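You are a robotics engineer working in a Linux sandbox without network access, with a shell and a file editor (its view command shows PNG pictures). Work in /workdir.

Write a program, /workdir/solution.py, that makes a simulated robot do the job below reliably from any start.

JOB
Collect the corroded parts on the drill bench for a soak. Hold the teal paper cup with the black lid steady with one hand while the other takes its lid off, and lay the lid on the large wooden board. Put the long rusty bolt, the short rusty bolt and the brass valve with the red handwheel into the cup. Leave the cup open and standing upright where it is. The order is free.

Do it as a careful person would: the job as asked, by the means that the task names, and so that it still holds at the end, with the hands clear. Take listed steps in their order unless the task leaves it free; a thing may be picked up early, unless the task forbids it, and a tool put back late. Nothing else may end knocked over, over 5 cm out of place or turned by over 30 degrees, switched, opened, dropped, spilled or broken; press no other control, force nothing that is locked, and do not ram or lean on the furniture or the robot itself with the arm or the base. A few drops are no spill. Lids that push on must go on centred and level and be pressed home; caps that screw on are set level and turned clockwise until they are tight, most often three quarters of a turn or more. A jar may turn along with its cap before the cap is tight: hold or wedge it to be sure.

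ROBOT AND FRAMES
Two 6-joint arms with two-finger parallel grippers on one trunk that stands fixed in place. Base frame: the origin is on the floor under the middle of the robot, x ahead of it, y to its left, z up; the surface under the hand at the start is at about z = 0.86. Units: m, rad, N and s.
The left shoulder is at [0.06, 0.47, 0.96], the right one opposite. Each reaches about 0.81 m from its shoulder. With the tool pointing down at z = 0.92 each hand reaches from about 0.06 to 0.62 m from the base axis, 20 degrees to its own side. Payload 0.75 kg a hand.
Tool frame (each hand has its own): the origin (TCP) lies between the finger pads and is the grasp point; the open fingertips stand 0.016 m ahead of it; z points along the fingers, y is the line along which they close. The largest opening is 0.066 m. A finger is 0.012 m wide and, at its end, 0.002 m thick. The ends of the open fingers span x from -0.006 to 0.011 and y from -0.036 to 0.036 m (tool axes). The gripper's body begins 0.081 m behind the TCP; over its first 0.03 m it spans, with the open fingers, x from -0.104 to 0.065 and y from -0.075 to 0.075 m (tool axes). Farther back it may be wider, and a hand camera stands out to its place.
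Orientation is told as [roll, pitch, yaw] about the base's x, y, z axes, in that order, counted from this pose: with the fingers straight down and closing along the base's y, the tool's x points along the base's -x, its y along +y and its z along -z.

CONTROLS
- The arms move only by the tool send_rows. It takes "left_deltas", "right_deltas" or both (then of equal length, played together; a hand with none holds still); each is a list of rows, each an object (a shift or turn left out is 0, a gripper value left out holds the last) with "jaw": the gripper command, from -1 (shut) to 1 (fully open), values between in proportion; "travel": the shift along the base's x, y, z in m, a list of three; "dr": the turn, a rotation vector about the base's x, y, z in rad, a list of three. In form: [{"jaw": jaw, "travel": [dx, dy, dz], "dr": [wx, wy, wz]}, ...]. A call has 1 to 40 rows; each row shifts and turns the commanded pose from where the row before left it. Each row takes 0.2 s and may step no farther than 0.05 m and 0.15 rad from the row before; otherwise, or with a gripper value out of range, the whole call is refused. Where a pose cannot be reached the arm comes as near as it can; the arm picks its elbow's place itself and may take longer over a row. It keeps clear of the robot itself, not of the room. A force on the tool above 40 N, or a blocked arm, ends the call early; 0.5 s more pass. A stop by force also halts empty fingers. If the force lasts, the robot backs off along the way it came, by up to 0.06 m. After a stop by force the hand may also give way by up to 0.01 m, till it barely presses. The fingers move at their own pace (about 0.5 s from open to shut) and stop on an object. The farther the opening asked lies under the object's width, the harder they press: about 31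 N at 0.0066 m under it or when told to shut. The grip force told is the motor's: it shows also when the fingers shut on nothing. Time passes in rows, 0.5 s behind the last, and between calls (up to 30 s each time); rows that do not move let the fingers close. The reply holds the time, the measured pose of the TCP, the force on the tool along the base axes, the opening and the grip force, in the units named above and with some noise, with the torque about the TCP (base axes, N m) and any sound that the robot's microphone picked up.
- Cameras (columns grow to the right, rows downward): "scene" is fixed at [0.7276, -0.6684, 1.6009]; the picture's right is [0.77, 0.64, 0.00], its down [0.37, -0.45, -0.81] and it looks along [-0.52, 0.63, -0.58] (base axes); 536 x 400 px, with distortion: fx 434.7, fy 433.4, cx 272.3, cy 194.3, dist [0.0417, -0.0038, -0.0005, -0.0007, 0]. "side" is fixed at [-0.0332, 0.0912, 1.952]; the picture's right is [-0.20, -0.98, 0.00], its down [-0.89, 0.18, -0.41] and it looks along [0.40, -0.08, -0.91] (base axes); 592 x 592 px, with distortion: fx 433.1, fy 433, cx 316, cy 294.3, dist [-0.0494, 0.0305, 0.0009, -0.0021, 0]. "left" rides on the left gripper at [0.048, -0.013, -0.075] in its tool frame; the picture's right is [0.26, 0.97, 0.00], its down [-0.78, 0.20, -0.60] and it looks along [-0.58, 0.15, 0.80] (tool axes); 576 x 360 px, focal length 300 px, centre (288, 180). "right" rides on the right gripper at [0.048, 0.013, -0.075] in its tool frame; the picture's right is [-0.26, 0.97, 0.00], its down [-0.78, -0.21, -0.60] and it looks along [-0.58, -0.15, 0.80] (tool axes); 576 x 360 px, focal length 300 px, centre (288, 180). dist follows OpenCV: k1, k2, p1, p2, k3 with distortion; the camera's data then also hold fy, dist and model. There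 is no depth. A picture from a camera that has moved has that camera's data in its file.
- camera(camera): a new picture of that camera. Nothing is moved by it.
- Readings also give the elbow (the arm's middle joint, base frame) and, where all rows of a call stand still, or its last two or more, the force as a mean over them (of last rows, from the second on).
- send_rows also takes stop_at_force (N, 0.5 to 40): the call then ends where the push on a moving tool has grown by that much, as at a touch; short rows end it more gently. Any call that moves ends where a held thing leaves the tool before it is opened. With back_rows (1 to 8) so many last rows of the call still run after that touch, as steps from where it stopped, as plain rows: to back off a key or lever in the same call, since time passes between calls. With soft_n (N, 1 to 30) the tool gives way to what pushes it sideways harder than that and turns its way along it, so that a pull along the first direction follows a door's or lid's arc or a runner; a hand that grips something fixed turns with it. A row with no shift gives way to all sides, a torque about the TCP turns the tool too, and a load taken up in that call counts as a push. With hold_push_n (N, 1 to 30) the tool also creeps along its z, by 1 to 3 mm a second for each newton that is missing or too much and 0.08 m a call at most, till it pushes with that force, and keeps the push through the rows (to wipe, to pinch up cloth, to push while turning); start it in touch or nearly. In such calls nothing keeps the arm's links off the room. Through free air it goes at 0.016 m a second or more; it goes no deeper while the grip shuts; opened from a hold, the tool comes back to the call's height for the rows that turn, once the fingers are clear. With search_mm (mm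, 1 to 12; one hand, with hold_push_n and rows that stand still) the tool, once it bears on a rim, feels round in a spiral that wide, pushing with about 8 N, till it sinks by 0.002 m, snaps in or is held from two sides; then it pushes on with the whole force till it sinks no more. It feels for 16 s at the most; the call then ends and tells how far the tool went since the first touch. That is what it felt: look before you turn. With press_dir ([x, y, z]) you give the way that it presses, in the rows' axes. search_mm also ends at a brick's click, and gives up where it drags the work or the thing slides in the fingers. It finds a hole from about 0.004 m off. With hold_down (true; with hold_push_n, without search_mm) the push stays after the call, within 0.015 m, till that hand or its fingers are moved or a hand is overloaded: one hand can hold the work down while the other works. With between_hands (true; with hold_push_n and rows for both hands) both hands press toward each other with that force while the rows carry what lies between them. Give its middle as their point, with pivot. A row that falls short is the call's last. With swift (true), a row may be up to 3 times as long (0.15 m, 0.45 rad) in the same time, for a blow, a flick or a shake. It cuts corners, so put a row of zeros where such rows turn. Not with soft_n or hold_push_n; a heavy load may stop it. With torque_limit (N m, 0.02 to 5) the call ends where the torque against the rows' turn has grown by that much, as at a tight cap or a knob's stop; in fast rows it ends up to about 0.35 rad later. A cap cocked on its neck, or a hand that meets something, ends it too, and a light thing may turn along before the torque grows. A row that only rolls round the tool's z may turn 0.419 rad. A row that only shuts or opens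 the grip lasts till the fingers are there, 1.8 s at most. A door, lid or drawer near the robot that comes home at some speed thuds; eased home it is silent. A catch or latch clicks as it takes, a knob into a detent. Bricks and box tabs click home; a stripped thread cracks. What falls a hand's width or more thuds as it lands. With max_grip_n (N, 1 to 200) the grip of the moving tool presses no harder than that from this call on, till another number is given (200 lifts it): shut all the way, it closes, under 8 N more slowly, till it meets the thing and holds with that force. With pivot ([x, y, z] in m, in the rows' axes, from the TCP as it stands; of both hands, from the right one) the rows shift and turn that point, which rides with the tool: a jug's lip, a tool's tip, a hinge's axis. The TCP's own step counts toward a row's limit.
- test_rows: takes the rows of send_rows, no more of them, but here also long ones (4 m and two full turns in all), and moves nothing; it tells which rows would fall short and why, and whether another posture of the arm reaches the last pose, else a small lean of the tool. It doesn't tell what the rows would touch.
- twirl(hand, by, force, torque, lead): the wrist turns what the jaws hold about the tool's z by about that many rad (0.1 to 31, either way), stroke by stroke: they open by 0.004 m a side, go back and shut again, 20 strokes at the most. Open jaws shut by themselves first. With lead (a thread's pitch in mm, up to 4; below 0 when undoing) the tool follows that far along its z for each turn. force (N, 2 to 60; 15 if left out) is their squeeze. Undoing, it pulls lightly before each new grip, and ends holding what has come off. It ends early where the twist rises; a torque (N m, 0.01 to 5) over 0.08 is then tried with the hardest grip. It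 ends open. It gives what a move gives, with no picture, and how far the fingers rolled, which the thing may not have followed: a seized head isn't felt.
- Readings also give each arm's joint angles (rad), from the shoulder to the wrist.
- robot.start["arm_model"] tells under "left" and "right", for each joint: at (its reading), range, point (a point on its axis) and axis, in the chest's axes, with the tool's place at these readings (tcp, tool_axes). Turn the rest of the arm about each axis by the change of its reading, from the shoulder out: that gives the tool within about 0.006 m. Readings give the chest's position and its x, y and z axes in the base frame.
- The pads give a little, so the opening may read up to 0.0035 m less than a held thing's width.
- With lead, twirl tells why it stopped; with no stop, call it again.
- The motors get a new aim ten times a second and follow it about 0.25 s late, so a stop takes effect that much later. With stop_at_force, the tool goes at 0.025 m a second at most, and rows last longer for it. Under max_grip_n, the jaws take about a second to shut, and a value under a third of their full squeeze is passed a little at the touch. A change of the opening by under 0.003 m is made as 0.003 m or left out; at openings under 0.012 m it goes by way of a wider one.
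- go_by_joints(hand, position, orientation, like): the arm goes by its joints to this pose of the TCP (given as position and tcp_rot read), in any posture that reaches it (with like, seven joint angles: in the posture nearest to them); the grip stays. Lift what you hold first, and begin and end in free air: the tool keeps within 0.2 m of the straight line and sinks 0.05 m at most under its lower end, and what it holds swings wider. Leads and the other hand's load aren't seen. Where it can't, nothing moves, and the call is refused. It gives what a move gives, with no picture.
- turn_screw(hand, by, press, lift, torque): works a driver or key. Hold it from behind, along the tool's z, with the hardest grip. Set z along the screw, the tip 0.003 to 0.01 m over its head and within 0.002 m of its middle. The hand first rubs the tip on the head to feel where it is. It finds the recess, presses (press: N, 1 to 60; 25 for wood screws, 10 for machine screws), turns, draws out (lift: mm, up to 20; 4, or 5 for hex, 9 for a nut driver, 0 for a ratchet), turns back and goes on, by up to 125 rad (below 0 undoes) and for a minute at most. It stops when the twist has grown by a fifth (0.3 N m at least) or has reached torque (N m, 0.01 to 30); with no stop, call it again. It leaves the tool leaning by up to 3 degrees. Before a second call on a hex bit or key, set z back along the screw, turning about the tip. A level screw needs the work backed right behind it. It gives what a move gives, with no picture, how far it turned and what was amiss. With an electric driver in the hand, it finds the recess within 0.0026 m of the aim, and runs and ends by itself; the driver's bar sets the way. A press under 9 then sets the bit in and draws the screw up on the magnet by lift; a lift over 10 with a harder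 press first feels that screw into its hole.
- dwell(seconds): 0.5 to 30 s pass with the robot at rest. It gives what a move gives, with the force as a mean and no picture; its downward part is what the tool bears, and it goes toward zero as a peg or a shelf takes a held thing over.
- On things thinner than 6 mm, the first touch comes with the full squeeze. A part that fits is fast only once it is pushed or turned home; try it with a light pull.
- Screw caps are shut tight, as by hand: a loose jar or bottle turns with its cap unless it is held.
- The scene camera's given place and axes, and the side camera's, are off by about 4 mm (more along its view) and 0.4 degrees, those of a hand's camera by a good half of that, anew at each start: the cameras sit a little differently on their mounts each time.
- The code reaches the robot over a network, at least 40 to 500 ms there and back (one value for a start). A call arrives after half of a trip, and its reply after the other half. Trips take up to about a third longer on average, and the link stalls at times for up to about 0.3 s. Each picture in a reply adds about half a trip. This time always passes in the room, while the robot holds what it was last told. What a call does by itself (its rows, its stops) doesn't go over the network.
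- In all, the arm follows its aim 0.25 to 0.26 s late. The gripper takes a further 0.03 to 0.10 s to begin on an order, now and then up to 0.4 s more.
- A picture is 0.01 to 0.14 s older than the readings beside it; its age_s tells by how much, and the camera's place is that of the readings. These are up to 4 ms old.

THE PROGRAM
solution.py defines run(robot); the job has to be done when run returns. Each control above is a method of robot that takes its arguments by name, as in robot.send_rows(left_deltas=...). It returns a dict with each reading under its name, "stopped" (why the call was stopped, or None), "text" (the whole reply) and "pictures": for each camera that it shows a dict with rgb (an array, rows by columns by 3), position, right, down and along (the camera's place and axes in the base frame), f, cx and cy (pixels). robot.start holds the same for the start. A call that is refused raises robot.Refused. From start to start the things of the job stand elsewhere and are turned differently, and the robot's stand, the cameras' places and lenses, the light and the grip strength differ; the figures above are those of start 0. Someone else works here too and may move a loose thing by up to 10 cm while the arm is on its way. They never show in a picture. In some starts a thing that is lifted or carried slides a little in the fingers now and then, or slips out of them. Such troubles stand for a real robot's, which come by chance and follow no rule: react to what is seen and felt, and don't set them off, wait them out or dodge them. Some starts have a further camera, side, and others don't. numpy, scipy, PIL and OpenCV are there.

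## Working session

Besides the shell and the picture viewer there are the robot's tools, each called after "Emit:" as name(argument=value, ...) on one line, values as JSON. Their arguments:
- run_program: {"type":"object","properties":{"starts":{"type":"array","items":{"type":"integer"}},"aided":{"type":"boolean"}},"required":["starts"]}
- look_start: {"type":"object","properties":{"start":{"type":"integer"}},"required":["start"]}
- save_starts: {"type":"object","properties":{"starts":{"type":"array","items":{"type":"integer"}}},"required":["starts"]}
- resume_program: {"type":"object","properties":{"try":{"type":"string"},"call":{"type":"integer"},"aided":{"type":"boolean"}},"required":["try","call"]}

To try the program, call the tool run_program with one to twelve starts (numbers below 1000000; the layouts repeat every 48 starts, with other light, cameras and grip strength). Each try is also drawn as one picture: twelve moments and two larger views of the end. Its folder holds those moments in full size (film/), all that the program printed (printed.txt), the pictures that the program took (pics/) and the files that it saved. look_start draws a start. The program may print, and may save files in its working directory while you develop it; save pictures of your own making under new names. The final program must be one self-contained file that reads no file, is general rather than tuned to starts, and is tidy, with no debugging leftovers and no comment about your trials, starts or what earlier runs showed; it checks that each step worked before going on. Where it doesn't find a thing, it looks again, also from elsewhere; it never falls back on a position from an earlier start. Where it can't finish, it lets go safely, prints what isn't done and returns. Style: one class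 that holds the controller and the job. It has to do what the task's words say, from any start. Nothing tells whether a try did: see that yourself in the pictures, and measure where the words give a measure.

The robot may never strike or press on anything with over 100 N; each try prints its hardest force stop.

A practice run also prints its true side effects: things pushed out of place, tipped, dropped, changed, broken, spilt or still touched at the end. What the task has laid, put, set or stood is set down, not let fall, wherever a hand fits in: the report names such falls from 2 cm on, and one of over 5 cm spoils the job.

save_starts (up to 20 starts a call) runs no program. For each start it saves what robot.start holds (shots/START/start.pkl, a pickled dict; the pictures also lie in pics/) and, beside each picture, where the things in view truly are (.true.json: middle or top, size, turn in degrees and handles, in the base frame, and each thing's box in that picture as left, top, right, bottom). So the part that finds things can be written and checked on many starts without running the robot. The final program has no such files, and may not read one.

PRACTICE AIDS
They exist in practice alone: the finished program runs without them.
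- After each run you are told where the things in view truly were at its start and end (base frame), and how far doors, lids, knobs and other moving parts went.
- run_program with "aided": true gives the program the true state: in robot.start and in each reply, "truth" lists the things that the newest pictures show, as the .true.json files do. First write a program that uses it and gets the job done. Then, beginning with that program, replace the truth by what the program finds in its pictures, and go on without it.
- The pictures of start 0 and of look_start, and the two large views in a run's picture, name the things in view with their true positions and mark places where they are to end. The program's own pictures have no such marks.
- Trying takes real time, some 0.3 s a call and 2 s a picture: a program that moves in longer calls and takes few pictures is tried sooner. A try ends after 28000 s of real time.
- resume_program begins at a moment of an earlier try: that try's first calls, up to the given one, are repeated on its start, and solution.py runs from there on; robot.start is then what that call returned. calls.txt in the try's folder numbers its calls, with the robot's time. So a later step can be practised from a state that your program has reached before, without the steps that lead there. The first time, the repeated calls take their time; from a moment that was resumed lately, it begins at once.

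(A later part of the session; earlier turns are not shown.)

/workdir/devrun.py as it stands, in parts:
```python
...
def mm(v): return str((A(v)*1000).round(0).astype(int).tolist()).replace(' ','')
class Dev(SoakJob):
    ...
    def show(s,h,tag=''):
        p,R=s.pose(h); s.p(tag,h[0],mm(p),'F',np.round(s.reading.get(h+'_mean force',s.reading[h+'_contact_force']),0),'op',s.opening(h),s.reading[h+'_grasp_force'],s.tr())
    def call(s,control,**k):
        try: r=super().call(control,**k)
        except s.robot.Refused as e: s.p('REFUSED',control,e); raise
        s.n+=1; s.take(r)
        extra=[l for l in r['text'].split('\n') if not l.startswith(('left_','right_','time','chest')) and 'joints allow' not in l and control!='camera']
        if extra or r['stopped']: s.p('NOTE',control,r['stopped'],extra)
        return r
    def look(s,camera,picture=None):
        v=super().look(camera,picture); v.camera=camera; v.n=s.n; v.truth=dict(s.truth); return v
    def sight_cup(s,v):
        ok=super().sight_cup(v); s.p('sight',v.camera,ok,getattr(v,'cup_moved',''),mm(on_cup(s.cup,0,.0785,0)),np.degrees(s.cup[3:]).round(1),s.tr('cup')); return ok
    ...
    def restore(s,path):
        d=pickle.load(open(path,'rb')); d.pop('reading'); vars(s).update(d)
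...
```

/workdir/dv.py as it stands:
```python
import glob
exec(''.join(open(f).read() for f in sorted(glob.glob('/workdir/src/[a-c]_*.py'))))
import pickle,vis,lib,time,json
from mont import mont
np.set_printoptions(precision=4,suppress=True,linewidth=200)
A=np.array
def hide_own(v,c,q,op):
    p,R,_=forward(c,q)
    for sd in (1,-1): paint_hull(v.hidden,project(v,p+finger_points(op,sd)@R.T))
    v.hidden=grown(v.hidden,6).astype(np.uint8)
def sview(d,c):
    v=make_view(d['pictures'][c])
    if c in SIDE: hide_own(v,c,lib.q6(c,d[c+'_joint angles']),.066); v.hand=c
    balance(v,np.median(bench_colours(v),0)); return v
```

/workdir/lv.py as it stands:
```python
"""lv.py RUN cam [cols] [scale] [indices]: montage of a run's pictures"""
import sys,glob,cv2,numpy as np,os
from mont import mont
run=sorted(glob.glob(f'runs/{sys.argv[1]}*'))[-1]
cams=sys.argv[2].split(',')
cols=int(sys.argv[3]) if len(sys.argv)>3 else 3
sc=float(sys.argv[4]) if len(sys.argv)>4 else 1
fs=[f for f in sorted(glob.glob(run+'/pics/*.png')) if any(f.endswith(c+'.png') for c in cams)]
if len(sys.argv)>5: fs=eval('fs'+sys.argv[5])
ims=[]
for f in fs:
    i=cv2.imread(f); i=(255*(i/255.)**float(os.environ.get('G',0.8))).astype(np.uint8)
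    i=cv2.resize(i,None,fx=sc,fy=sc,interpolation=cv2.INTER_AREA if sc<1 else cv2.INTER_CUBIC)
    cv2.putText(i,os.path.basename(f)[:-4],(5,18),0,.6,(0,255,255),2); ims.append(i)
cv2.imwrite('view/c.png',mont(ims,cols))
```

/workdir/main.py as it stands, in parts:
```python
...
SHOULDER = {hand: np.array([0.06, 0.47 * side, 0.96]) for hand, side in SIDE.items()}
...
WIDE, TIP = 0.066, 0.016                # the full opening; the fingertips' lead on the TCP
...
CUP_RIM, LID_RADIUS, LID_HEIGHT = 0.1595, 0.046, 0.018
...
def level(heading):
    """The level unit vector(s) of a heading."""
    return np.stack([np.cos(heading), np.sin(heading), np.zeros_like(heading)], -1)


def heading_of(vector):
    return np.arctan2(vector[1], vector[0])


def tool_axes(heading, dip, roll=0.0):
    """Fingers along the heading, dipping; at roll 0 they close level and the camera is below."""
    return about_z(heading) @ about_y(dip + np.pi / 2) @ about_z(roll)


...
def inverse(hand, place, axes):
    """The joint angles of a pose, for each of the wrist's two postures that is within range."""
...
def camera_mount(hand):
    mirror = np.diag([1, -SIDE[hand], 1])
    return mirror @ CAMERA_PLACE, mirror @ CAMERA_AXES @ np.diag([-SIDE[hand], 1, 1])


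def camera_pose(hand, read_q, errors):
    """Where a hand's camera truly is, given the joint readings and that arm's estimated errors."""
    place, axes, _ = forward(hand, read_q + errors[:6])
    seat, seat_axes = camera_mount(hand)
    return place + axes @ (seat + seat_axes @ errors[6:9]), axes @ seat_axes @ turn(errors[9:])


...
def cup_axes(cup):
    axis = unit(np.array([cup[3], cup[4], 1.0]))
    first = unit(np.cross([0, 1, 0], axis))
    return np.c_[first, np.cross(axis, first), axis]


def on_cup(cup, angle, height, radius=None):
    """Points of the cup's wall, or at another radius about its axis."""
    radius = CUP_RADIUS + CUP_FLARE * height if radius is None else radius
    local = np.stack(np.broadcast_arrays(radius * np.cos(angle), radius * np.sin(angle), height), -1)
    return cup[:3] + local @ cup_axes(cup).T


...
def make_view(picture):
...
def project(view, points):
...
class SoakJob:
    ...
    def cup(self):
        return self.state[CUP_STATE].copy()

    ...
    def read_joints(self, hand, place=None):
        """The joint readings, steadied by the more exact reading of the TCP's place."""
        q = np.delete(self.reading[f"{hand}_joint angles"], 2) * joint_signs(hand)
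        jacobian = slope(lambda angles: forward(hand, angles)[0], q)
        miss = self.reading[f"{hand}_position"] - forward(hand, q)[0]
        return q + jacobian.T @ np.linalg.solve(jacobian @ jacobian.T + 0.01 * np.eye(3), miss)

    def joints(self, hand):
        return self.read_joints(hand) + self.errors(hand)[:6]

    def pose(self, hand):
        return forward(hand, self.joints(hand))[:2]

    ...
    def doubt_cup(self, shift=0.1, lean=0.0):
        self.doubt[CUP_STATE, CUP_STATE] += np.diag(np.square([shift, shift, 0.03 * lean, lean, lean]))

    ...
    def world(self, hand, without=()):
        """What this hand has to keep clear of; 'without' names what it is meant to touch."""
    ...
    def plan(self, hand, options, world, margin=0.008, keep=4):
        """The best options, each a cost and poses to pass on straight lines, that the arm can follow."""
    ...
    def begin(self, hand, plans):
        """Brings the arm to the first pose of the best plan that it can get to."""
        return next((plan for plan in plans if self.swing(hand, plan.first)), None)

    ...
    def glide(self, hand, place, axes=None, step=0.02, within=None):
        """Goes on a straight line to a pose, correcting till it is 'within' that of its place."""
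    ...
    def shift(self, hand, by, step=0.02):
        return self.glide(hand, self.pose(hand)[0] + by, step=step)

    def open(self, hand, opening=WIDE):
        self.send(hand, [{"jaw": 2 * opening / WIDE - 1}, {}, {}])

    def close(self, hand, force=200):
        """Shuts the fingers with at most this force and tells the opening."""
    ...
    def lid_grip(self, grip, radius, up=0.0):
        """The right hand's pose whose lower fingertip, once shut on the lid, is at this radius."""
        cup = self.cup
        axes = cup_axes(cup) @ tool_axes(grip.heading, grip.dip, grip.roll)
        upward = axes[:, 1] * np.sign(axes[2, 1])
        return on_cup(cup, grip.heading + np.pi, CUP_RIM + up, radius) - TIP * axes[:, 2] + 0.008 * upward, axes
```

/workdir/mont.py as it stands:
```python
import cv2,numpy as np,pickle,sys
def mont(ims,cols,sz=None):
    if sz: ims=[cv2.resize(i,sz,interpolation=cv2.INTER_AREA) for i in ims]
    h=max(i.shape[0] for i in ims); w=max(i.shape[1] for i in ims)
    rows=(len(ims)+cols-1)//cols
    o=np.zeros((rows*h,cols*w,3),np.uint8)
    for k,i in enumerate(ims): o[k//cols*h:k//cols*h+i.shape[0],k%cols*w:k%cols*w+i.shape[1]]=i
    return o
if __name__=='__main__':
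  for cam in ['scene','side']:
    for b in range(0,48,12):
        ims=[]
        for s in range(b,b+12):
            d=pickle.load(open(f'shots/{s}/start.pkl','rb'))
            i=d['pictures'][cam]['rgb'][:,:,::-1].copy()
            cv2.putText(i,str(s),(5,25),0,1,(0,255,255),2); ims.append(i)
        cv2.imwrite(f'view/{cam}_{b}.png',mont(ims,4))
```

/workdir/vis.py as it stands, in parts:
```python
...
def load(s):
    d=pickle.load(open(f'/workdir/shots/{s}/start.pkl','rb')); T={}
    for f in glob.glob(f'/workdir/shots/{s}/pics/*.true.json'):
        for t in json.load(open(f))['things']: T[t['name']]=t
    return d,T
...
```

```bash
cd /workdir; python lv.py 018 right 3 0.9 '[2:10]'; ls runs/018_start2/pics | head -40; ls runs/018_start2/film
```

```text
060_side.json
060_side.png
065_right.json
065_right.png
079_right.json
079_right.png
083_right.json
083_right.png
092_right.json
092_right.png
097_right.json
097_right.png
109_right.json
109_right.png
115_right.json
115_right.png
126_right.json
126_right.png
130_right.json
130_right.png
140_right.json
140_right.png
147_right.json
147_right.png
158_right.json
158_right.png
162_right.json
162_right.png
173_right.json
173_right.png
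176_side.json
176_side.png
00_0s.png
01_18s.png
02_33s.png
03_51s.png
04_70s.png
05_81s.png
06_104s.png
07_116s.png
08_137s.png
09_166s.png
10_185s.png
11_212s.png
```

View /workdir/view/c.png

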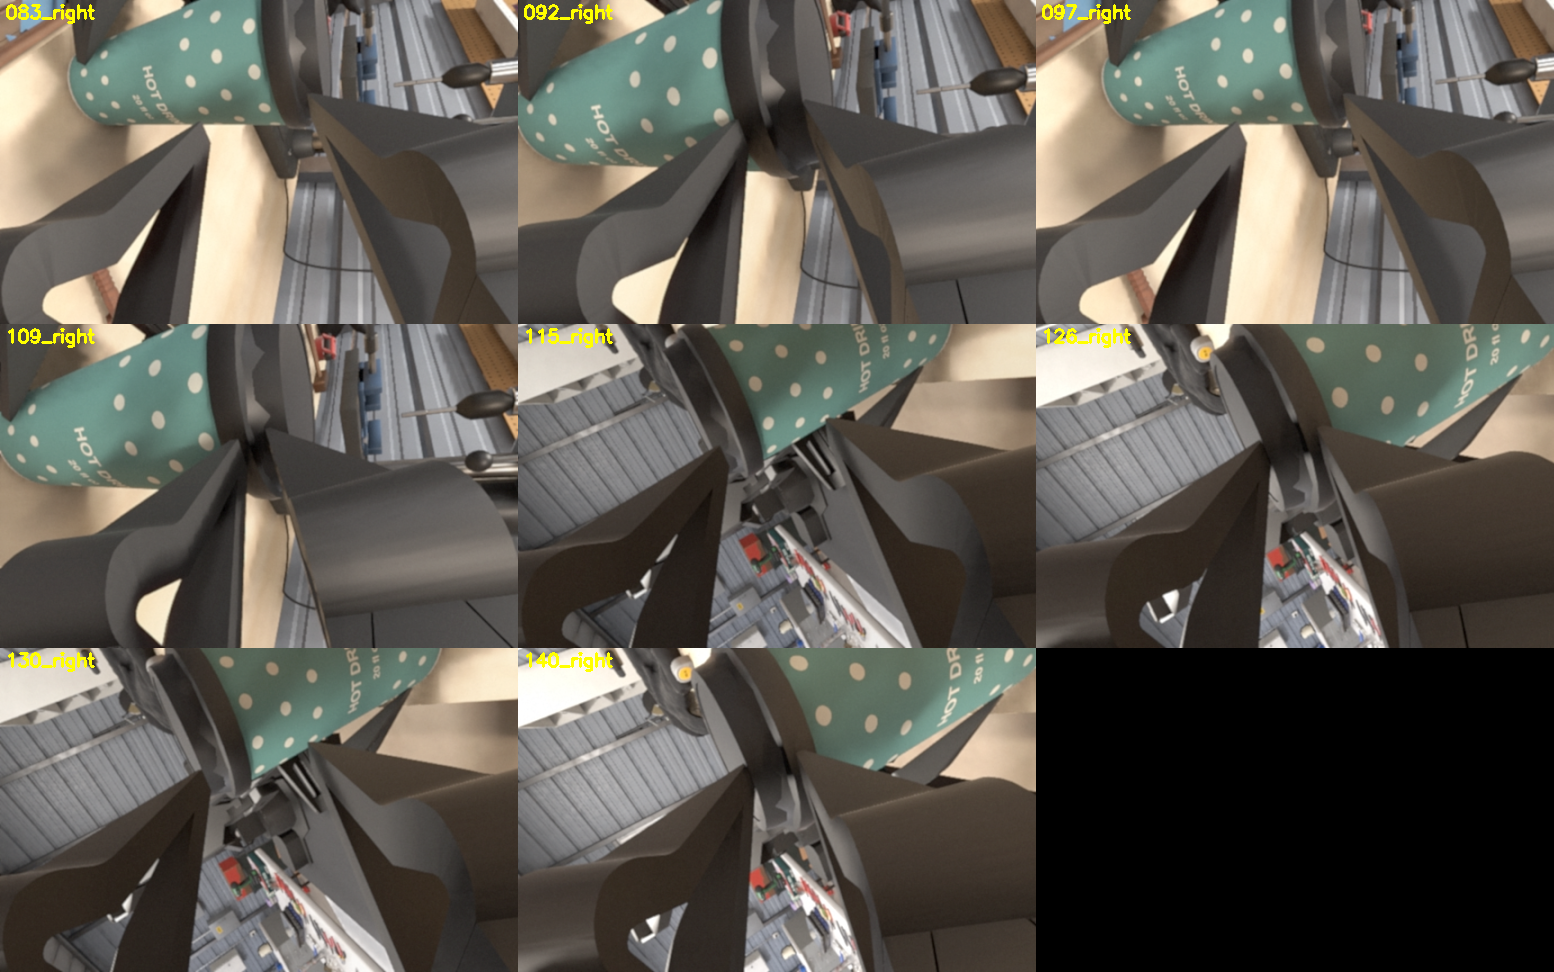

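```bash
cd /workdir; cat > solution.py <<'E'
import sys; sys.path.insert(0,'/workdir')
from devrun import *
def run(robot):
    j=Dev(robot); j.restore('/workdir/runs/017_start2/snap.pkl'); h='right'
    j.open(h,.04); out=heading_of(j.cup[:3]-SHOULDER[h]); first=True
    dip,r,force=25,.043,8
    opts=[SimpleNamespace(heading=out+by,dip=np.radians(dip),roll=ro,cost=abs(by)) for by in np.arange(-.6,.61,.15) for ro in (np.pi/2,-np.pi/2)]
    for o in opts: o.poses=[j.lid_grip(o,.09,0),j.lid_grip(o,.04),j.lid_grip(o,.04,.05)]
    g=j.begin(h,j.plan(h,opts,j.world(h,('cup',))))
    j.doubt_cup(.003,.03); j.sight_cup(j.look(h))
    j.glide(h,*j.lid_grip(g,.055),step=.01,within=.0012)
    j.glide(h,*j.lid_grip(g,r),step=.004,within=.0008); j.show(h,f'dip {dip} r {r} roll {g.roll:.1f} by {g.heading-out:.2f} err {mm(j.pose(h)[0]-j.lid_grip(g,r)[0])}')
    j.close(h,force); j.look(h); j.show(h,'closed')
    for k in range(5):
        j.shift(h,[0,0,.005],step=.002); j.look(h); j.show(h,'lift')
    j.shift(h,[0,0,.04],step=.004); j.look(h); j.show(h,'lift')
    j.shift(h,[0,-.1,.0],step=.02); j.look(h); j.show(h,'carry')
    j.look('side');j.show(h)
E
```

```text
(no output)
```

Emit:
resume_program(try="017_start2", call=49, aided=true)

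```text
start 2: the program ran to its end; ended at 106 s after 30 calls; force stops 0; side effects: coffee cup is still touched; picture: runs/019_start2/film.png
truly, at the start (base frame, m): paper coffee cup middle [0.338, 0.06, 0.941], turned 4.0 degrees; long rusty bolt middle [0.328, -0.134, 0.868], turned 96.0 degrees; short rusty bolt middle [0.433, -0.069, 0.868], turned 150.0 degrees; tarnished brass valve middle [0.464, -0.221, 0.888], turned -88.0 degrees; drill vise screw middle [0.453, 0.355, 1.07], turned to -0.0 degrees (shut 0.0, open 2520.0); drill vise jaw middle [0.53, 0.355, 1.069], slid to -0.0 (shut 0.0, open 0.028); drill press switch middle [0.52, 0.355, 1.331], turned to -0.0 degrees (shut 0.0, open 50.0); drill press chuck middle [0.585, 0.355, 1.212], turned to 0.0 degrees (shut 0.0, open 360.0); drill press table middle [0.59, 0.355, 1.041], slid to 0.06 (shut 0.0, open 0.08); drill press quill middle [0.585, 0.355, 1.303], slid to -0.0 (shut 0.0, open 0.07); pine block middle [0.55, -0.37, 0.875], turned 0.0 degrees; drill press feed lever middle [0.62, 0.269, 1.33], turned to -0.0 degrees (shut 0.0, open 160.0); cup lid middle [0.338, 0.06, 1.032], turned 4.0 degrees
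truly, at the end (base frame, m): paper coffee cup middle [0.339, 0.058, 0.942], turned 3.0 degrees; long rusty bolt middle [0.328, -0.134, 0.868], turned 96.0 degrees; short rusty bolt middle [0.433, -0.069, 0.868], turned 150.0 degrees; tarnished brass valve middle [0.464, -0.221, 0.888], turned -88.0 degrees; cup lid middle [0.344, 0.062, 1.031], turned 6.0 degrees; spring clamp handle middle [0.33, -0.205, 0.712], turned to -0.2 degrees (shut -28.0, open 14.0); spring clamp middle [0.296, -0.205, 0.711], turned 0.0 degrees; drill vise screw middle [0.453, 0.355, 1.07], turned to -0.0 degrees (shut 0.0, open 2520.0); drill vise jaw middle [0.53, 0.355, 1.069], slid to -0.0 (shut 0.0, open 0.028); drill press table middle [0.59, 0.355, 1.041], slid to 0.06 (shut 0.0, open 0.08); oak board middle [0.65, -0.2, 0.875], turned 0.0 degrees; spring clamp handle middle [0.33, -0.33, 0.712], turned to -0.2 degrees (shut -28.0, open 14.0); spring clamp middle [0.296, -0.33, 0.711], turned 0.0 degrees; pine block middle [0.55, -0.37, 0.875], turned 0.0 degrees
truly, parts that move: drill vise screw turns from 0 (shut) to 2520 (open) degrees: -0 at the start, -0 to -0 on the way, -0 at the end; drill vise jaw slides from 0 (shut) to 28 (open) mm: -0 at the start, -0 to -0 on the way, -0 at the end; drill press switch turns from 0 (shut) to 50 (open) degrees: -0 at the start, -0 to -0 on the way, -0 at the end; drill press chuck turns from 0 (shut) to 360 (open) degrees: 0 at the start, 0 to 0 on the way, 0 at the end; drill press table slides from 0 (shut) to 80 (open) mm: 60 at the start, 60 to 60 on the way, 60 at the end; drill press quill slides from 0 (shut) to 70 (open) mm: -0 at the start, -0 to -0 on the way, -0 at the end; drill press feed lever turns from 0 (shut) to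 160 (open) degrees: -0 at the start, -0 to -0 on the way, -0 at the end; spring clamp handle turns from -28 (shut) to 14 (open) degrees: -0.2 at the start, -0.2 to -0.2 on the way, -0.2 at the end
```

```bash
cd /workdir; cat runs/019*/log.txt | cut -c1-220; python lv.py 019 right 3 0.9 '[0:9]'
```

```text
 54    73 sight right True False [337,56,940] [0.  1.3] cup[338,57,941]y3t0
 61    83 dip 25 r 0.043 roll -1.6 by 0.30 err [0,0,0] r [327,6,1036] F [2. 2. 3.] op 0.04 0.0 cup[338,56,941]y3t0 lid[338,56,1032]y3t0
 64    91 closed r [331,7,1041] F [-2. -3.  4.] op 0.0179 9.2 cup[340,59,942]y3t2 lid[341,62,1033]y3t2
 66    92 lift r [330,7,1041] F [-2. -3.  4.] op 0.0178 8.2 cup[340,59,942]y3t2 lid[341,62,1033]y3t2
 68    94 lift r [329,7,1042] F [-2. -3.  4.] op 0.0178 9.0 cup[339,59,942]y3t2 lid[340,62,1033]y3t2
 70    96 lift r [329,6,1043] F [-2. -3.  4.] op 0.0178 8.5 cup[339,58,943]y3t2 lid[340,62,1033]y3t2
 71    98 NOTE send_rows stopped in row 3 (right hand): the held thing left the tool; the commanded pose is now the measured one ['heard: pop', 'stopped in row 3 (right hand): the held thing left the tool; the commanded 
 72    98 lift r [329,6,1055] F [-2. -3.  4.] op 0.0004 0.0 cup[339,58,942]y3t2 lid[343,62,1031]y6t2
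 74   100 lift r [330,7,1067] F [-2. -3.  4.] op 0.0004 0.0 cup[339,58,942]y3t2 lid[344,62,1031]y6t2
 76   103 lift r [330,7,1116] F [-2. -3.  4.] op 0.0004 0.0 cup[339,58,942]y3t2 lid[344,62,1031]y6t2
 78   106 carry r [327,-91,1128] F [-2. -3.  4.] op 0.0004 0.0 cup[339,58,942]y3t2 lid[344,62,1031]y6t2
 79   106  r [327,-91,1128] F [-2. -3.  4.] op 0.0004 0.0 cup[339,58,942]y3t2 lid[344,62,1031]y6t2
```

View /workdir/view/c.png

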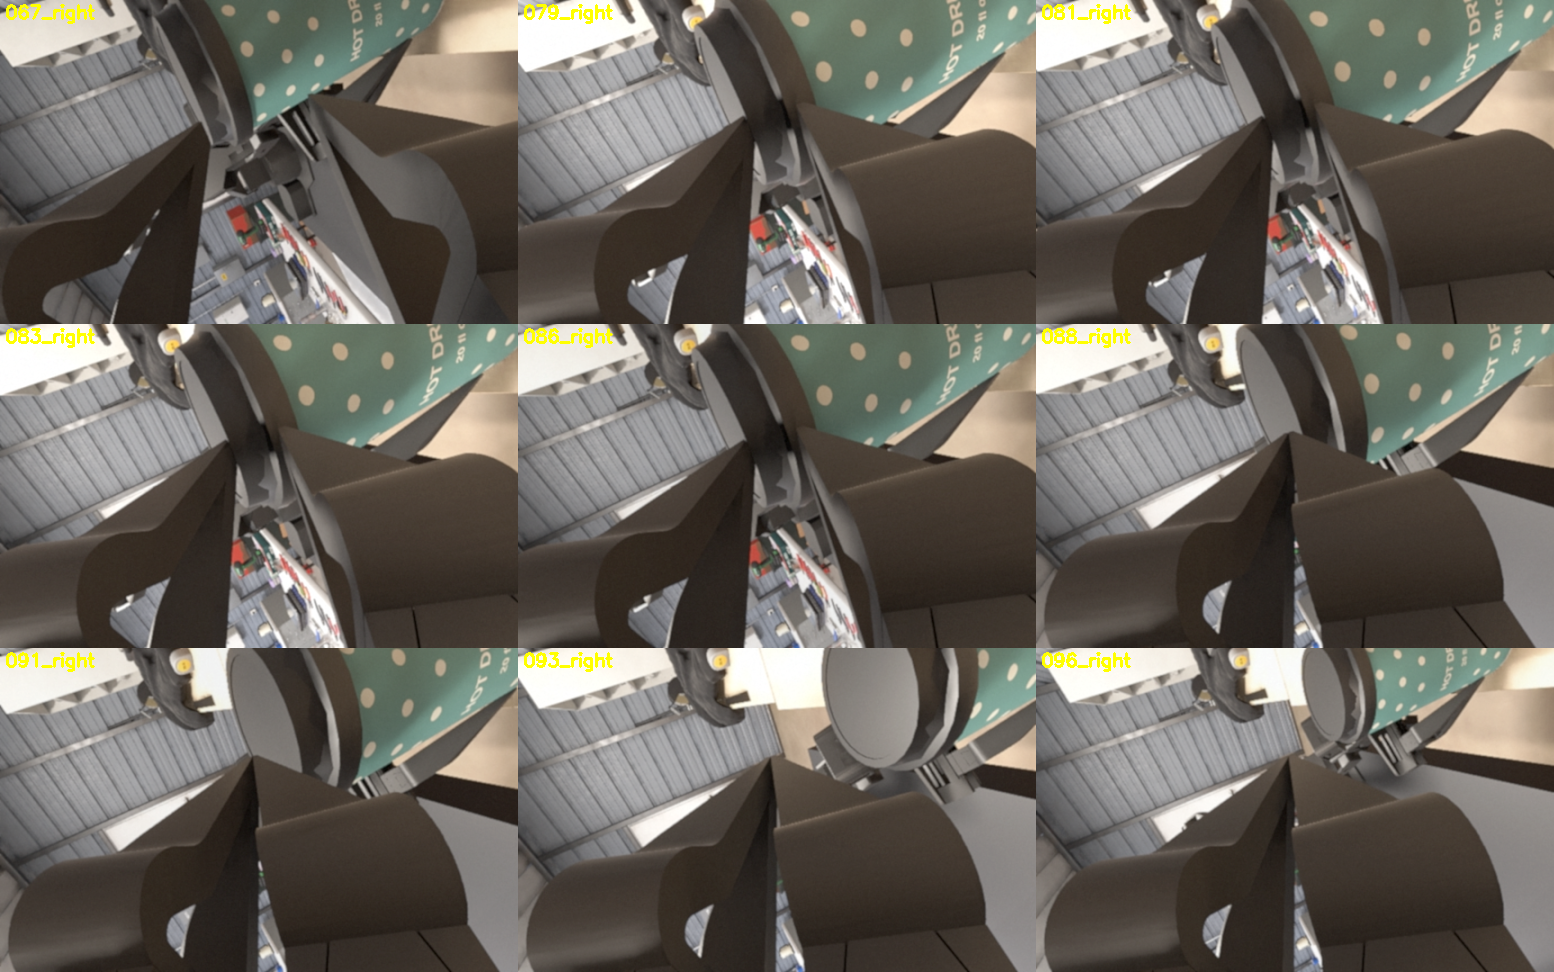

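```bash
cd /workdir; cat > t13.py <<'E'
from dv import *
from PIL import Image
snap=pickle.load(open('runs/017_start2/snap.pkl','rb'))
ims=[]
for n,cup in (('067',(.338,.0565,1.032)),('093',(.344,.062,1.031)),('096',(.344,.062,1.031))):
    js=json.load(open(f'runs/019_start2/pics/{n}_right.json')); js['rgb']=A(Image.open(f'runs/019_start2/pics/{n}_right.png'))[...,:3]
    v=make_view(js); seat,sa=camera_mount('right'); ax=v.axes@sa.T
    qs=inverse('right',v.place-ax@seat,ax); 
    q=qs[0] if len(qs)==1 else qs[0]
    print(qs)
    v.place,v.axes=camera_pose('right',q,snap['state'][12:24])
    im=cv2.resize(v.rgb.astype(np.uint8)[...,::-1],None,fx=3,fy=3,interpolation=cv2.INTER_CUBIC); im=(255*(im/255.)**.7).astype(np.uint8)
    a=np.linspace(0,2*np.pi,60)
    for r,z,col in ((.046,-.0145,(0,0,255)),(.046,-.006,(0,255,255)),(.035,.008,(0,255,0))):
        p=project(v,A(cup)+[-.0015,-.001,0]+np.c_[r*np.cos(a),r*np.sin(a),0*a+z])*3+1
        for x in p: cv2.circle(im,(int(x[0]),int(x[1])),1,col,-1)
    ims.append(im[0:600,500:1300])
cv2.imwrite('view/c.png',mont(ims,2))
E
python t13.py
```

```text
[array([ 0.8144,  0.0271,  2.0186, -1.5494, -0.4996, -0.1859])]
[array([ 0.8807,  0.0868,  1.6564,  1.0534,  0.5218, -2.714 ]), array([ 0.8807,  0.0868,  1.6564, -2.0882, -0.5218,  0.4276])]
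[array([ 0.6811, -0.156 ,  1.9117,  1.2016,  0.6874, -2.9324]), array([ 0.6811, -0.156 ,  1.9117, -1.94  , -0.6874,  0.2092])]
```

View /workdir/view/c.png

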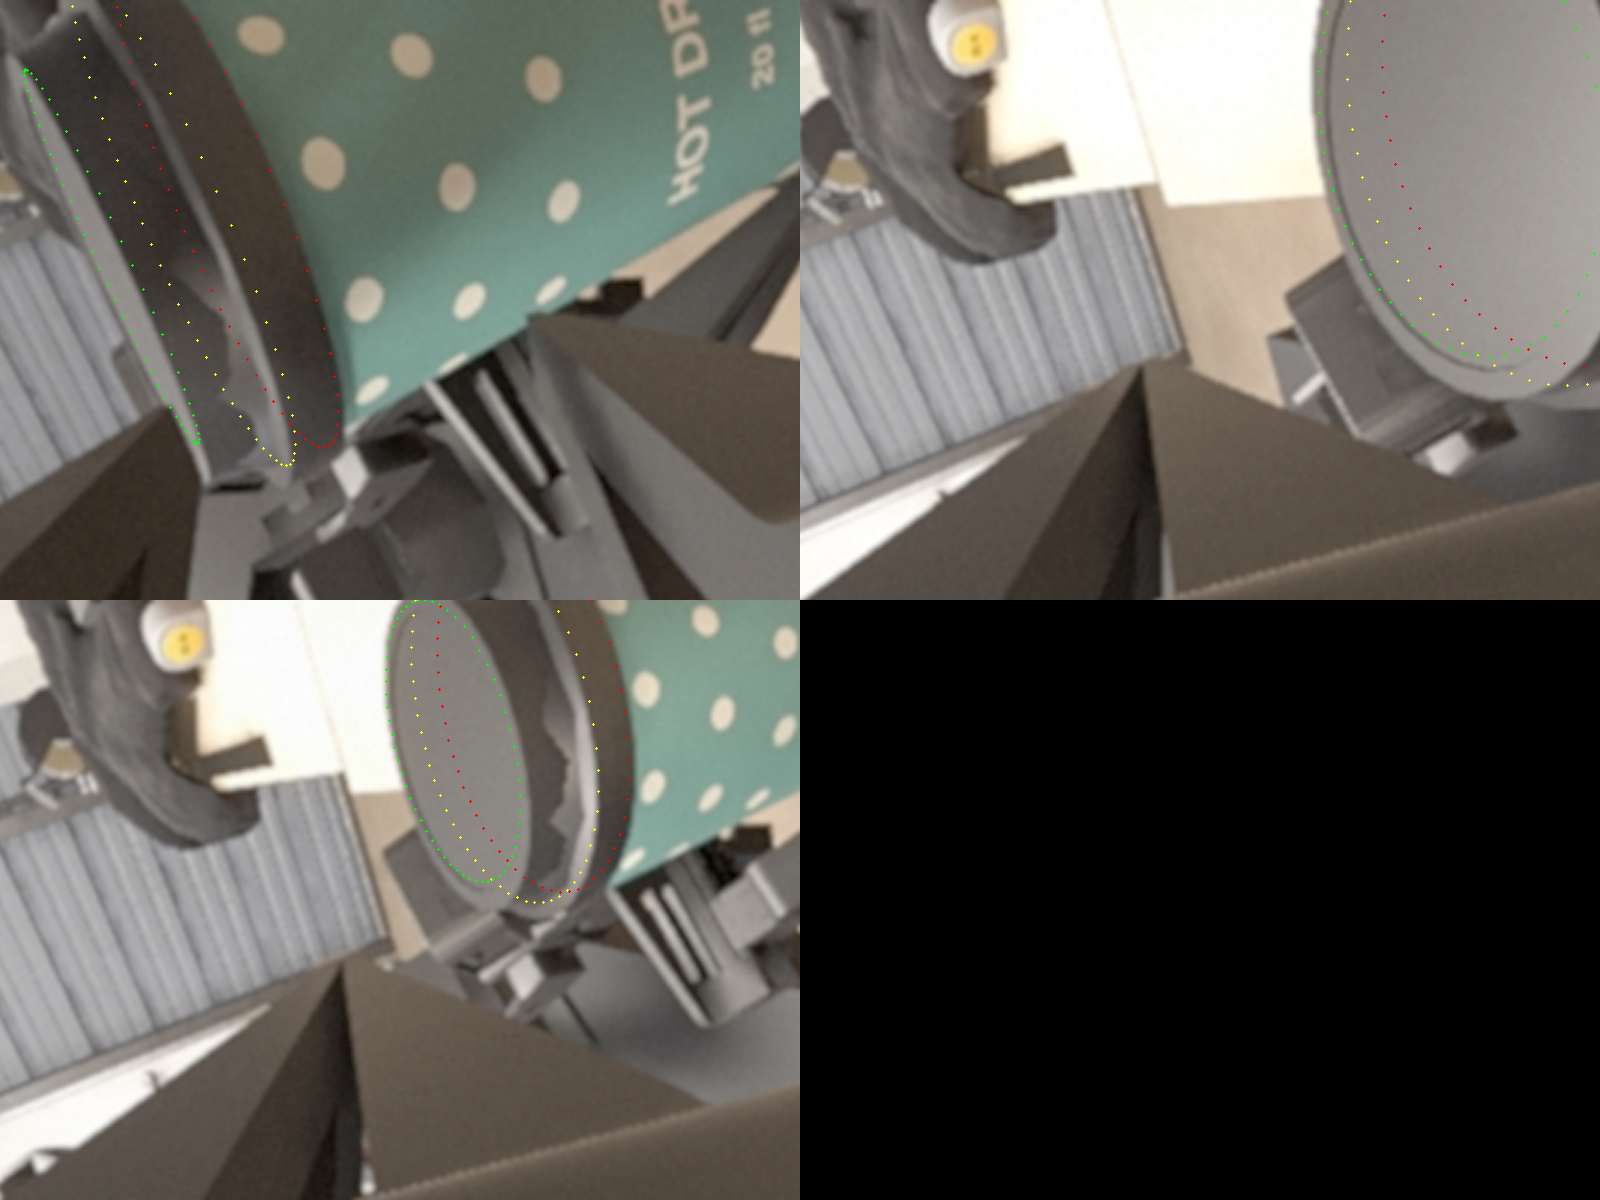

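```bash
cd /workdir; cat > solution.py <<'E'
import sys; sys.path.insert(0,'/workdir')
from devrun import *
def run(robot):
    j=Dev(robot); j.restore('/workdir/runs/017_start2/snap.pkl'); h='right'
    j.open(h); out=heading_of(j.cup[:3]-SHOULDER[h]); first=True
    dip,r,force=15,.021,10
    def grip(g,r,up=0):
        axes=cup_axes(j.cup)@tool_axes(g.heading,g.dip,g.roll)
        return on_cup(j.cup,g.heading+np.pi,CUP_RIM+.0125+up,r)-TIP*axes[:,2],axes
    opts=[SimpleNamespace(heading=out+by,dip=np.radians(dip),roll=ro,cost=abs(by)) for by in np.arange(-.6,.61,.15) for ro in (0,)]
    for o in opts: o.poses=[grip(o,.09,0),grip(o,.02),grip(o,.02,.05)]
    g=j.begin(h,j.plan(h,opts,j.world(h,('cup',))))
    j.doubt_cup(.003,.03); j.sight_cup(j.look(h))
    j.glide(h,*grip(g,.04),step=.01,within=.0012)
    j.glide(h,*grip(g,r),step=.004,within=.0008); j.look(h); j.show(h,f'dip {dip} r {r} roll {g.roll:.1f} by {g.heading-out:.2f} err {mm(j.pose(h)[0]-grip(g,r)[0])}')
    j.close(h,force); j.look(h); j.show(h,'closed')
    j.shift(h,[0,0,.02],step=.002); j.look(h); j.show(h,'lift')
    j.shift(h,[0,0,.02],step=.004); j.look(h); j.show(h,'lift')
    for k in range(3):
        j.call('dwell',seconds=8); j.show(h,'dwell')
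    j.shift(h,[0,-.1,.0],step=.02); j.look(h); j.show(h,'carry')
    j.look('side');j.show(h)
E
```

```text
(no output)
```

Emit:
resume_program(try="017_start2", call=49, aided=true)

```text
start 2: the program ran to its end; ended at 120 s after 25 calls; force stops 0; side effects: coffee cup is still touched; picture: runs/020_start2/film.png
truly, at the start (base frame, m): paper coffee cup middle [0.338, 0.06, 0.941], turned 4.0 degrees; long rusty bolt middle [0.328, -0.134, 0.868], turned 96.0 degrees; short rusty bolt middle [0.433, -0.069, 0.868], turned 150.0 degrees; tarnished brass valve middle [0.464, -0.221, 0.888], turned -88.0 degrees; drill vise screw middle [0.453, 0.355, 1.07], turned to -0.0 degrees (shut 0.0, open 2520.0); drill vise jaw middle [0.53, 0.355, 1.069], slid to -0.0 (shut 0.0, open 0.028); drill press switch middle [0.52, 0.355, 1.331], turned to -0.0 degrees (shut 0.0, open 50.0); drill press chuck middle [0.585, 0.355, 1.212], turned to 0.0 degrees (shut 0.0, open 360.0); drill press table middle [0.59, 0.355, 1.041], slid to 0.06 (shut 0.0, open 0.08); drill press quill middle [0.585, 0.355, 1.303], slid to -0.0 (shut 0.0, open 0.07); pine block middle [0.55, -0.37, 0.875], turned 0.0 degrees; drill press feed lever middle [0.62, 0.269, 1.33], turned to -0.0 degrees (shut 0.0, open 160.0); cup lid middle [0.338, 0.06, 1.032], turned 4.0 degrees
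truly, at the end (base frame, m): paper coffee cup middle [0.34, 0.059, 0.942], turned 2.0 degrees; long rusty bolt middle [0.328, -0.134, 0.868], turned 96.0 degrees; short rusty bolt middle [0.433, -0.069, 0.868], turned 150.0 degrees; tarnished brass valve middle [0.464, -0.221, 0.888], turned -88.0 degrees; cup lid middle [0.341, 0.062, 1.033], turned 1.0 degrees; spring clamp handle middle [0.33, -0.205, 0.712], turned to -0.2 degrees (shut -28.0, open 14.0); spring clamp middle [0.296, -0.205, 0.711], turned 0.0 degrees; drill vise screw middle [0.453, 0.355, 1.07], turned to -0.0 degrees (shut 0.0, open 2520.0); drill vise jaw middle [0.53, 0.355, 1.069], slid to -0.0 (shut 0.0, open 0.028); oak board middle [0.65, -0.2, 0.875], turned 0.0 degrees; drill press table middle [0.59, 0.355, 1.041], slid to 0.06 (shut 0.0, open 0.08); pine block middle [0.55, -0.37, 0.875], turned 0.0 degrees; spring clamp handle middle [0.33, -0.33, 0.712], turned to -0.2 degrees (shut -28.0, open 14.0); spring clamp middle [0.296, -0.33, 0.711], turned 0.0 degrees
truly, parts that move: drill vise screw turns from 0 (shut) to 2520 (open) degrees: -0 at the start, -0 to -0 on the way, -0 at the end; drill vise jaw slides from 0 (shut) to 28 (open) mm: -0 at the start, -0 to -0 on the way, -0 at the end; drill press switch turns from 0 (shut) to 50 (open) degrees: -0 at the start, -0 to -0 on the way, -0 at the end; drill press chuck turns from 0 (shut) to 360 (open) degrees: 0 at the start, 0 to 0 on the way, 0 at the end; drill press table slides from 0 (shut) to 80 (open) mm: 60 at the start, 60 to 60 on the way, 60 at the end; drill press quill slides from 0 (shut) to 70 (open) mm: -0 at the start, -0 to -0 on the way, -0 at the end; drill press feed lever turns from 0 (shut) to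 160 (open) degrees: -0 at the start, -0 to -0 on the way, -0 at the end; spring clamp handle turns from -28 (shut) to 14 (open) degrees: -0.2 at the start, -0.2 to -0.2 on the way, -0.2 at the end
```

```bash
cd /workdir; cat runs/020*/log.txt | cut -c1-220; python lv.py 020 right 3 0.9 '[0:9]'
```

```text
 54    73 sight right False  [334,57,940] [-0.  -0.1] cup[338,57,941]y3t0
 61    82 dip 15 r 0.021 roll 0.0 by 0.30 err [3,-2,1] r [331,19,1039] F [-1. -2.  0.] op 0.066 0.0 cup[341,61,942]y3t3 lid[343,65,1033]y3t3
 64    85 closed r [330,19,1038] F [ 7. -3.  9.] op 0.0658 9.2 cup[341,61,942]y3t3 lid[343,65,1033]y3t3
 65    89 NOTE send_rows stopped in row 9 (right hand): the held thing left the tool; the commanded pose is now the measured one ['stopped in row 9 (right hand): the held thing left the tool; the commanded pose is now th
 66    89 lift r [329,17,1054] F [ 7. -3.  9.] op 0.0453 2.5 cup[340,60,942]y2t3 lid[341,64,1033]y1t3
 68    91 lift r [329,17,1082] F [ 7. -3.  9.] op 0.0128 0.1 cup[340,60,942]y2t2 lid[342,63,1033]y1t2
 69   100 dwell r [329,17,1085] F [ 3.  4. -6.] op 0.0 24.2 cup[340,59,942]y2t2 lid[342,63,1033]y1t2
 70   109 dwell r [329,17,1088] F [ 4.  5. -4.] op 0.0 24.1 cup[340,59,942]y2t2 lid[342,62,1033]y1t2
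 71   118 dwell r [328,17,1090] F [ 3.  3. -3.] op 0.0 24.0 cup[340,59,942]y2t2 lid[342,62,1033]y1t2
 73   120 carry r [325,-82,1101] F [ 3.  3. -3.] op 0.0 23.8 cup[340,59,942]y2t2 lid[341,62,1033]y1t2
 74   120  r [325,-82,1101] F [ 3.  3. -3.] op 0.0 23.8 cup[340,59,942]y2t2 lid[341,62,1033]y1t2
```

View /workdir/view/c.png

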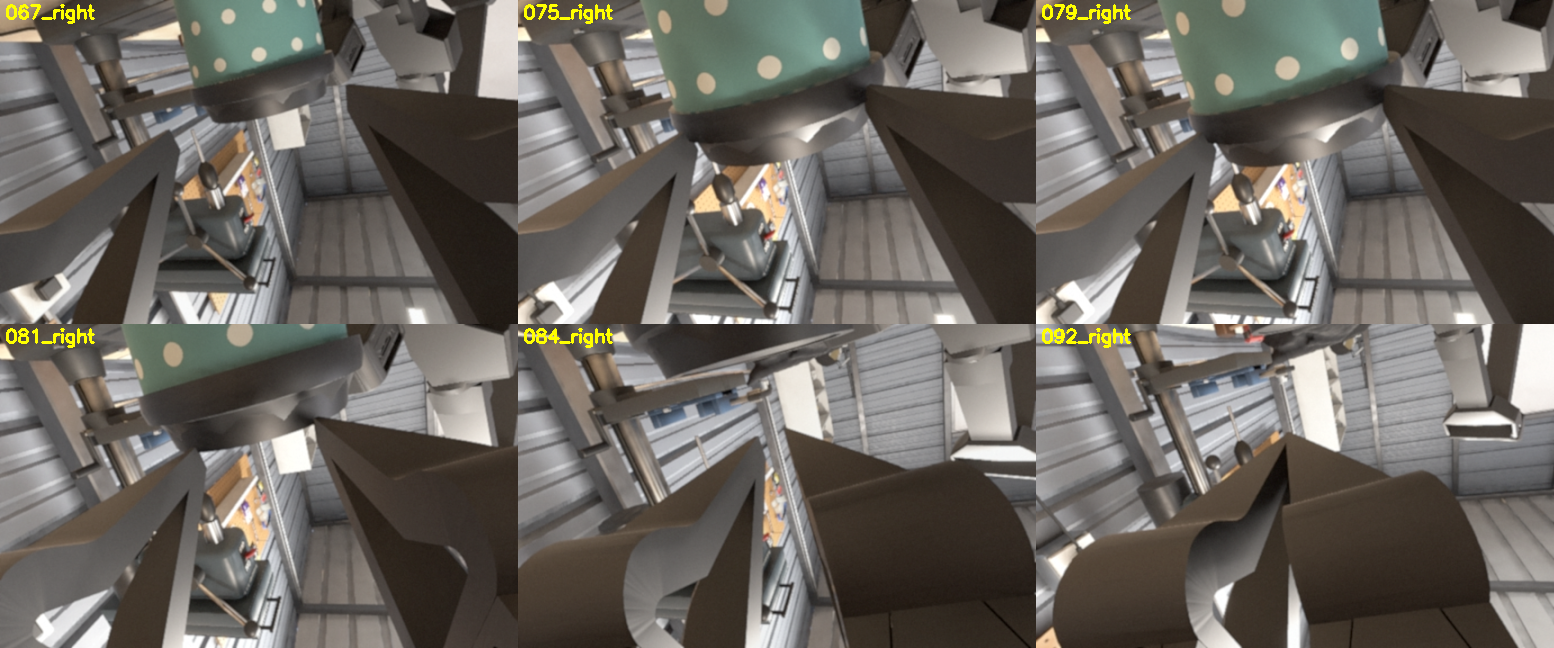

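```bash
cd /workdir; cat > solution.py <<'E'
import sys; sys.path.insert(0,'/workdir')
from devrun import *
def run(robot):
    j=Dev(robot); j.restore('/workdir/runs/017_start2/snap.pkl'); h='right'
    op=.034
    j.open(h,op); out=heading_of(j.cup[:3]-SHOULDER[h]); first=True
    dip,r=5,.041
    def grip(g,r,up=0):
        axes=cup_axes(j.cup)@tool_axes(g.heading,g.dip,g.roll)
        upward = axes[:, 1] * np.sign(axes[2, 1])
        return on_cup(j.cup,g.heading+np.pi,CUP_RIM+.002+up,r)-TIP*axes[:,2]+op/2*upward,axes
    opts=[SimpleNamespace(heading=out+by,dip=np.radians(dip),roll=ro,cost=abs(by)) for by in np.arange(-.6,.61,.15) for ro in (np.pi/2,-np.pi/2)]
    for o in opts: o.poses=[grip(o,.09,-.01),grip(o,.04,-.01),grip(o,.04,.03)]
    g=j.begin(h,j.plan(h,opts,j.world(h,('cup',))))
    j.doubt_cup(.003,.03); j.sight_cup(j.look(h))
    j.glide(h,*grip(g,.055,-.012),step=.01,within=.0012)
    j.glide(h,*grip(g,r,-.010),step=.004,within=.001); j.look(h); j.show(h,f'dip {dip} r {r} roll {g.roll:.1f} by {g.heading-out:.2f} err {mm(j.pose(h)[0]-grip(g,r,-.01)[0])}')
    q=j.joints(h)
    j.glide(h,*grip(g,r,-.003),step=.002);j.look(h); j.show(h,'near')
    for k in range(8):
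        r_=j.call('send_rows',right_deltas=2*[{'travel':[0,0,.0015]}]); j.show(h,'lift')
        if 'pop' in r_['text']: break
    j.aim[h]=j.read_joints(h); j.look(h)
    j.close(h,1); j.look(h); j.show(h,'closed')
    j.shift(h,-.025*level(g.heading),step=.002); j.look(h); j.show(h,'drag')
    j.look('side');j.show(h)
E
```

```text
(no output)
```

Emit:
resume_program(try="017_start2", call=49, aided=true)

```text
start 2: the program ran to its end; ended at 100 s after 26 calls; force stops 0; side effects: coffee cup is still touched; picture: runs/021_start2/film.png
truly, at the start (base frame, m): paper coffee cup middle [0.338, 0.06, 0.941], turned 4.0 degrees; long rusty bolt middle [0.328, -0.134, 0.868], turned 96.0 degrees; short rusty bolt middle [0.433, -0.069, 0.868], turned 150.0 degrees; tarnished brass valve middle [0.464, -0.221, 0.888], turned -88.0 degrees; drill vise screw middle [0.453, 0.355, 1.07], turned to -0.0 degrees (shut 0.0, open 2520.0); drill vise jaw middle [0.53, 0.355, 1.069], slid to -0.0 (shut 0.0, open 0.028); drill press switch middle [0.52, 0.355, 1.331], turned to -0.0 degrees (shut 0.0, open 50.0); drill press chuck middle [0.585, 0.355, 1.212], turned to 0.0 degrees (shut 0.0, open 360.0); drill press table middle [0.59, 0.355, 1.041], slid to 0.06 (shut 0.0, open 0.08); drill press quill middle [0.585, 0.355, 1.303], slid to -0.0 (shut 0.0, open 0.07); pine block middle [0.55, -0.37, 0.875], turned 0.0 degrees; drill press feed lever middle [0.62, 0.269, 1.33], turned to -0.0 degrees (shut 0.0, open 160.0); cup lid middle [0.338, 0.06, 1.032], turned 4.0 degrees
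truly, at the end (base frame, m): paper coffee cup middle [0.339, 0.057, 0.942], turned 3.0 degrees; long rusty bolt middle [0.328, -0.134, 0.868], turned 96.0 degrees; short rusty bolt middle [0.433, -0.069, 0.868], turned 150.0 degrees; tarnished brass valve middle [0.464, -0.221, 0.888], turned -88.0 degrees; cup lid middle [0.342, 0.061, 1.031], turned 2.0 degrees; spring clamp handle middle [0.33, -0.205, 0.712], turned to -0.2 degrees (shut -28.0, open 14.0); spring clamp middle [0.296, -0.205, 0.711], turned 0.0 degrees; drill vise screw middle [0.453, 0.355, 1.07], turned to -0.0 degrees (shut 0.0, open 2520.0); drill vise jaw middle [0.53, 0.355, 1.069], slid to -0.0 (shut 0.0, open 0.028); drill press table middle [0.59, 0.355, 1.041], slid to 0.06 (shut 0.0, open 0.08); oak board middle [0.65, -0.2, 0.875], turned 0.0 degrees; spring clamp middle [0.296, -0.33, 0.711], turned 0.0 degrees
truly, parts that move: drill vise screw turns from 0 (shut) to 2520 (open) degrees: -0 at the start, -0 to -0 on the way, -0 at the end; drill vise jaw slides from 0 (shut) to 28 (open) mm: -0 at the start, -0 to -0 on the way, -0 at the end; drill press switch turns from 0 (shut) to 50 (open) degrees: -0 at the start, -0 to -0 on the way, -0 at the end; drill press chuck turns from 0 (shut) to 360 (open) degrees: 0 at the start, 0 to 0 on the way, 0 at the end; drill press table slides from 0 (shut) to 80 (open) mm: 60 at the start, 60 to 60 on the way, 60 at the end; drill press quill slides from 0 (shut) to 70 (open) mm: -0 at the start, -0 to -0 on the way, -0 at the end; drill press feed lever turns from 0 (shut) to 160 (open) degrees: -0 at the start, -0 to -0 on the way, -0 at the end; spring clamp handle turns from -28 (shut) to 14 (open) degrees: -0.2 at the start,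 -0.2 to -0.2 on the way, -0.2 at the end
```

```bash
cd /workdir; cat runs/021*/log.txt | cut -c1-220; python lv.py 021 right 3 0.9 '[0:9]'
```

```text
 53    74 sight right True False [336,55,940] [0.2 0.3] cup[338,57,941]y3t0
 59    81 dip 5 r 0.041 roll 1.6 by 0.00 err [0,0,-1] r [311,6,1031] F [2. 2. 3.] op 0.0341 0.2 cup[339,57,942]y3t1 lid[339,59,1032]y3t1
 61    83 near r [311,7,1034] F [2. 2. 3.] op 0.0341 0.5 cup[339,57,942]y3t1 lid[339,59,1032]y3t1
 62    84 lift r [311,7,1039] F [2. 2. 3.] op 0.034 0.0 cup[339,58,942]y3t1 lid[340,59,1033]y3t1
 63    86 lift r [311,7,1040] F [2. 2. 3.] op 0.0341 0.1 cup[339,58,942]y3t1 lid[340,60,1033]y3t1
 64    87 lift r [311,7,1044] F [2. 2. 3.] op 0.034 0.1 cup[339,58,942]y3t1 lid[340,60,1033]y3t1
 65    88 lift r [311,8,1045] F [2. 2. 3.] op 0.0341 0.1 cup[339,58,942]y3t2 lid[340,60,1033]y3t2
 66    89 lift r [311,7,1045] F [2. 2. 3.] op 0.0342 0.4 cup[339,58,942]y3t2 lid[340,60,1033]y3t2
 67    90 lift r [311,7,1046] F [2. 2. 3.] op 0.0344 1.1 cup[339,58,942]y3t2 lid[340,60,1033]y3t2
 68    91 NOTE send_rows None ['heard: pop']
 68    91 lift r [311,8,1056] F [2. 2. 3.] op 0.034 0.0 cup[339,57,942]y3t1 lid[341,61,1037]y3t9
 72    96 closed r [310,8,1058] F [ 1.  4. -9.] op 0.0001 0.0 cup[339,57,942]y3t1 lid[342,62,1031]y2t1
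 74   100 drag r [299,-15,1081] F [ 1.  4. -9.] op 0.0001 0.1 cup[339,57,942]y3t1 lid[342,61,1031]y2t1
 75   100  r [299,-15,1081] F [ 1.  4. -9.] op 0.0001 0.1 cup[339,57,942]y3t1 lid[342,61,1031]y2t1
```

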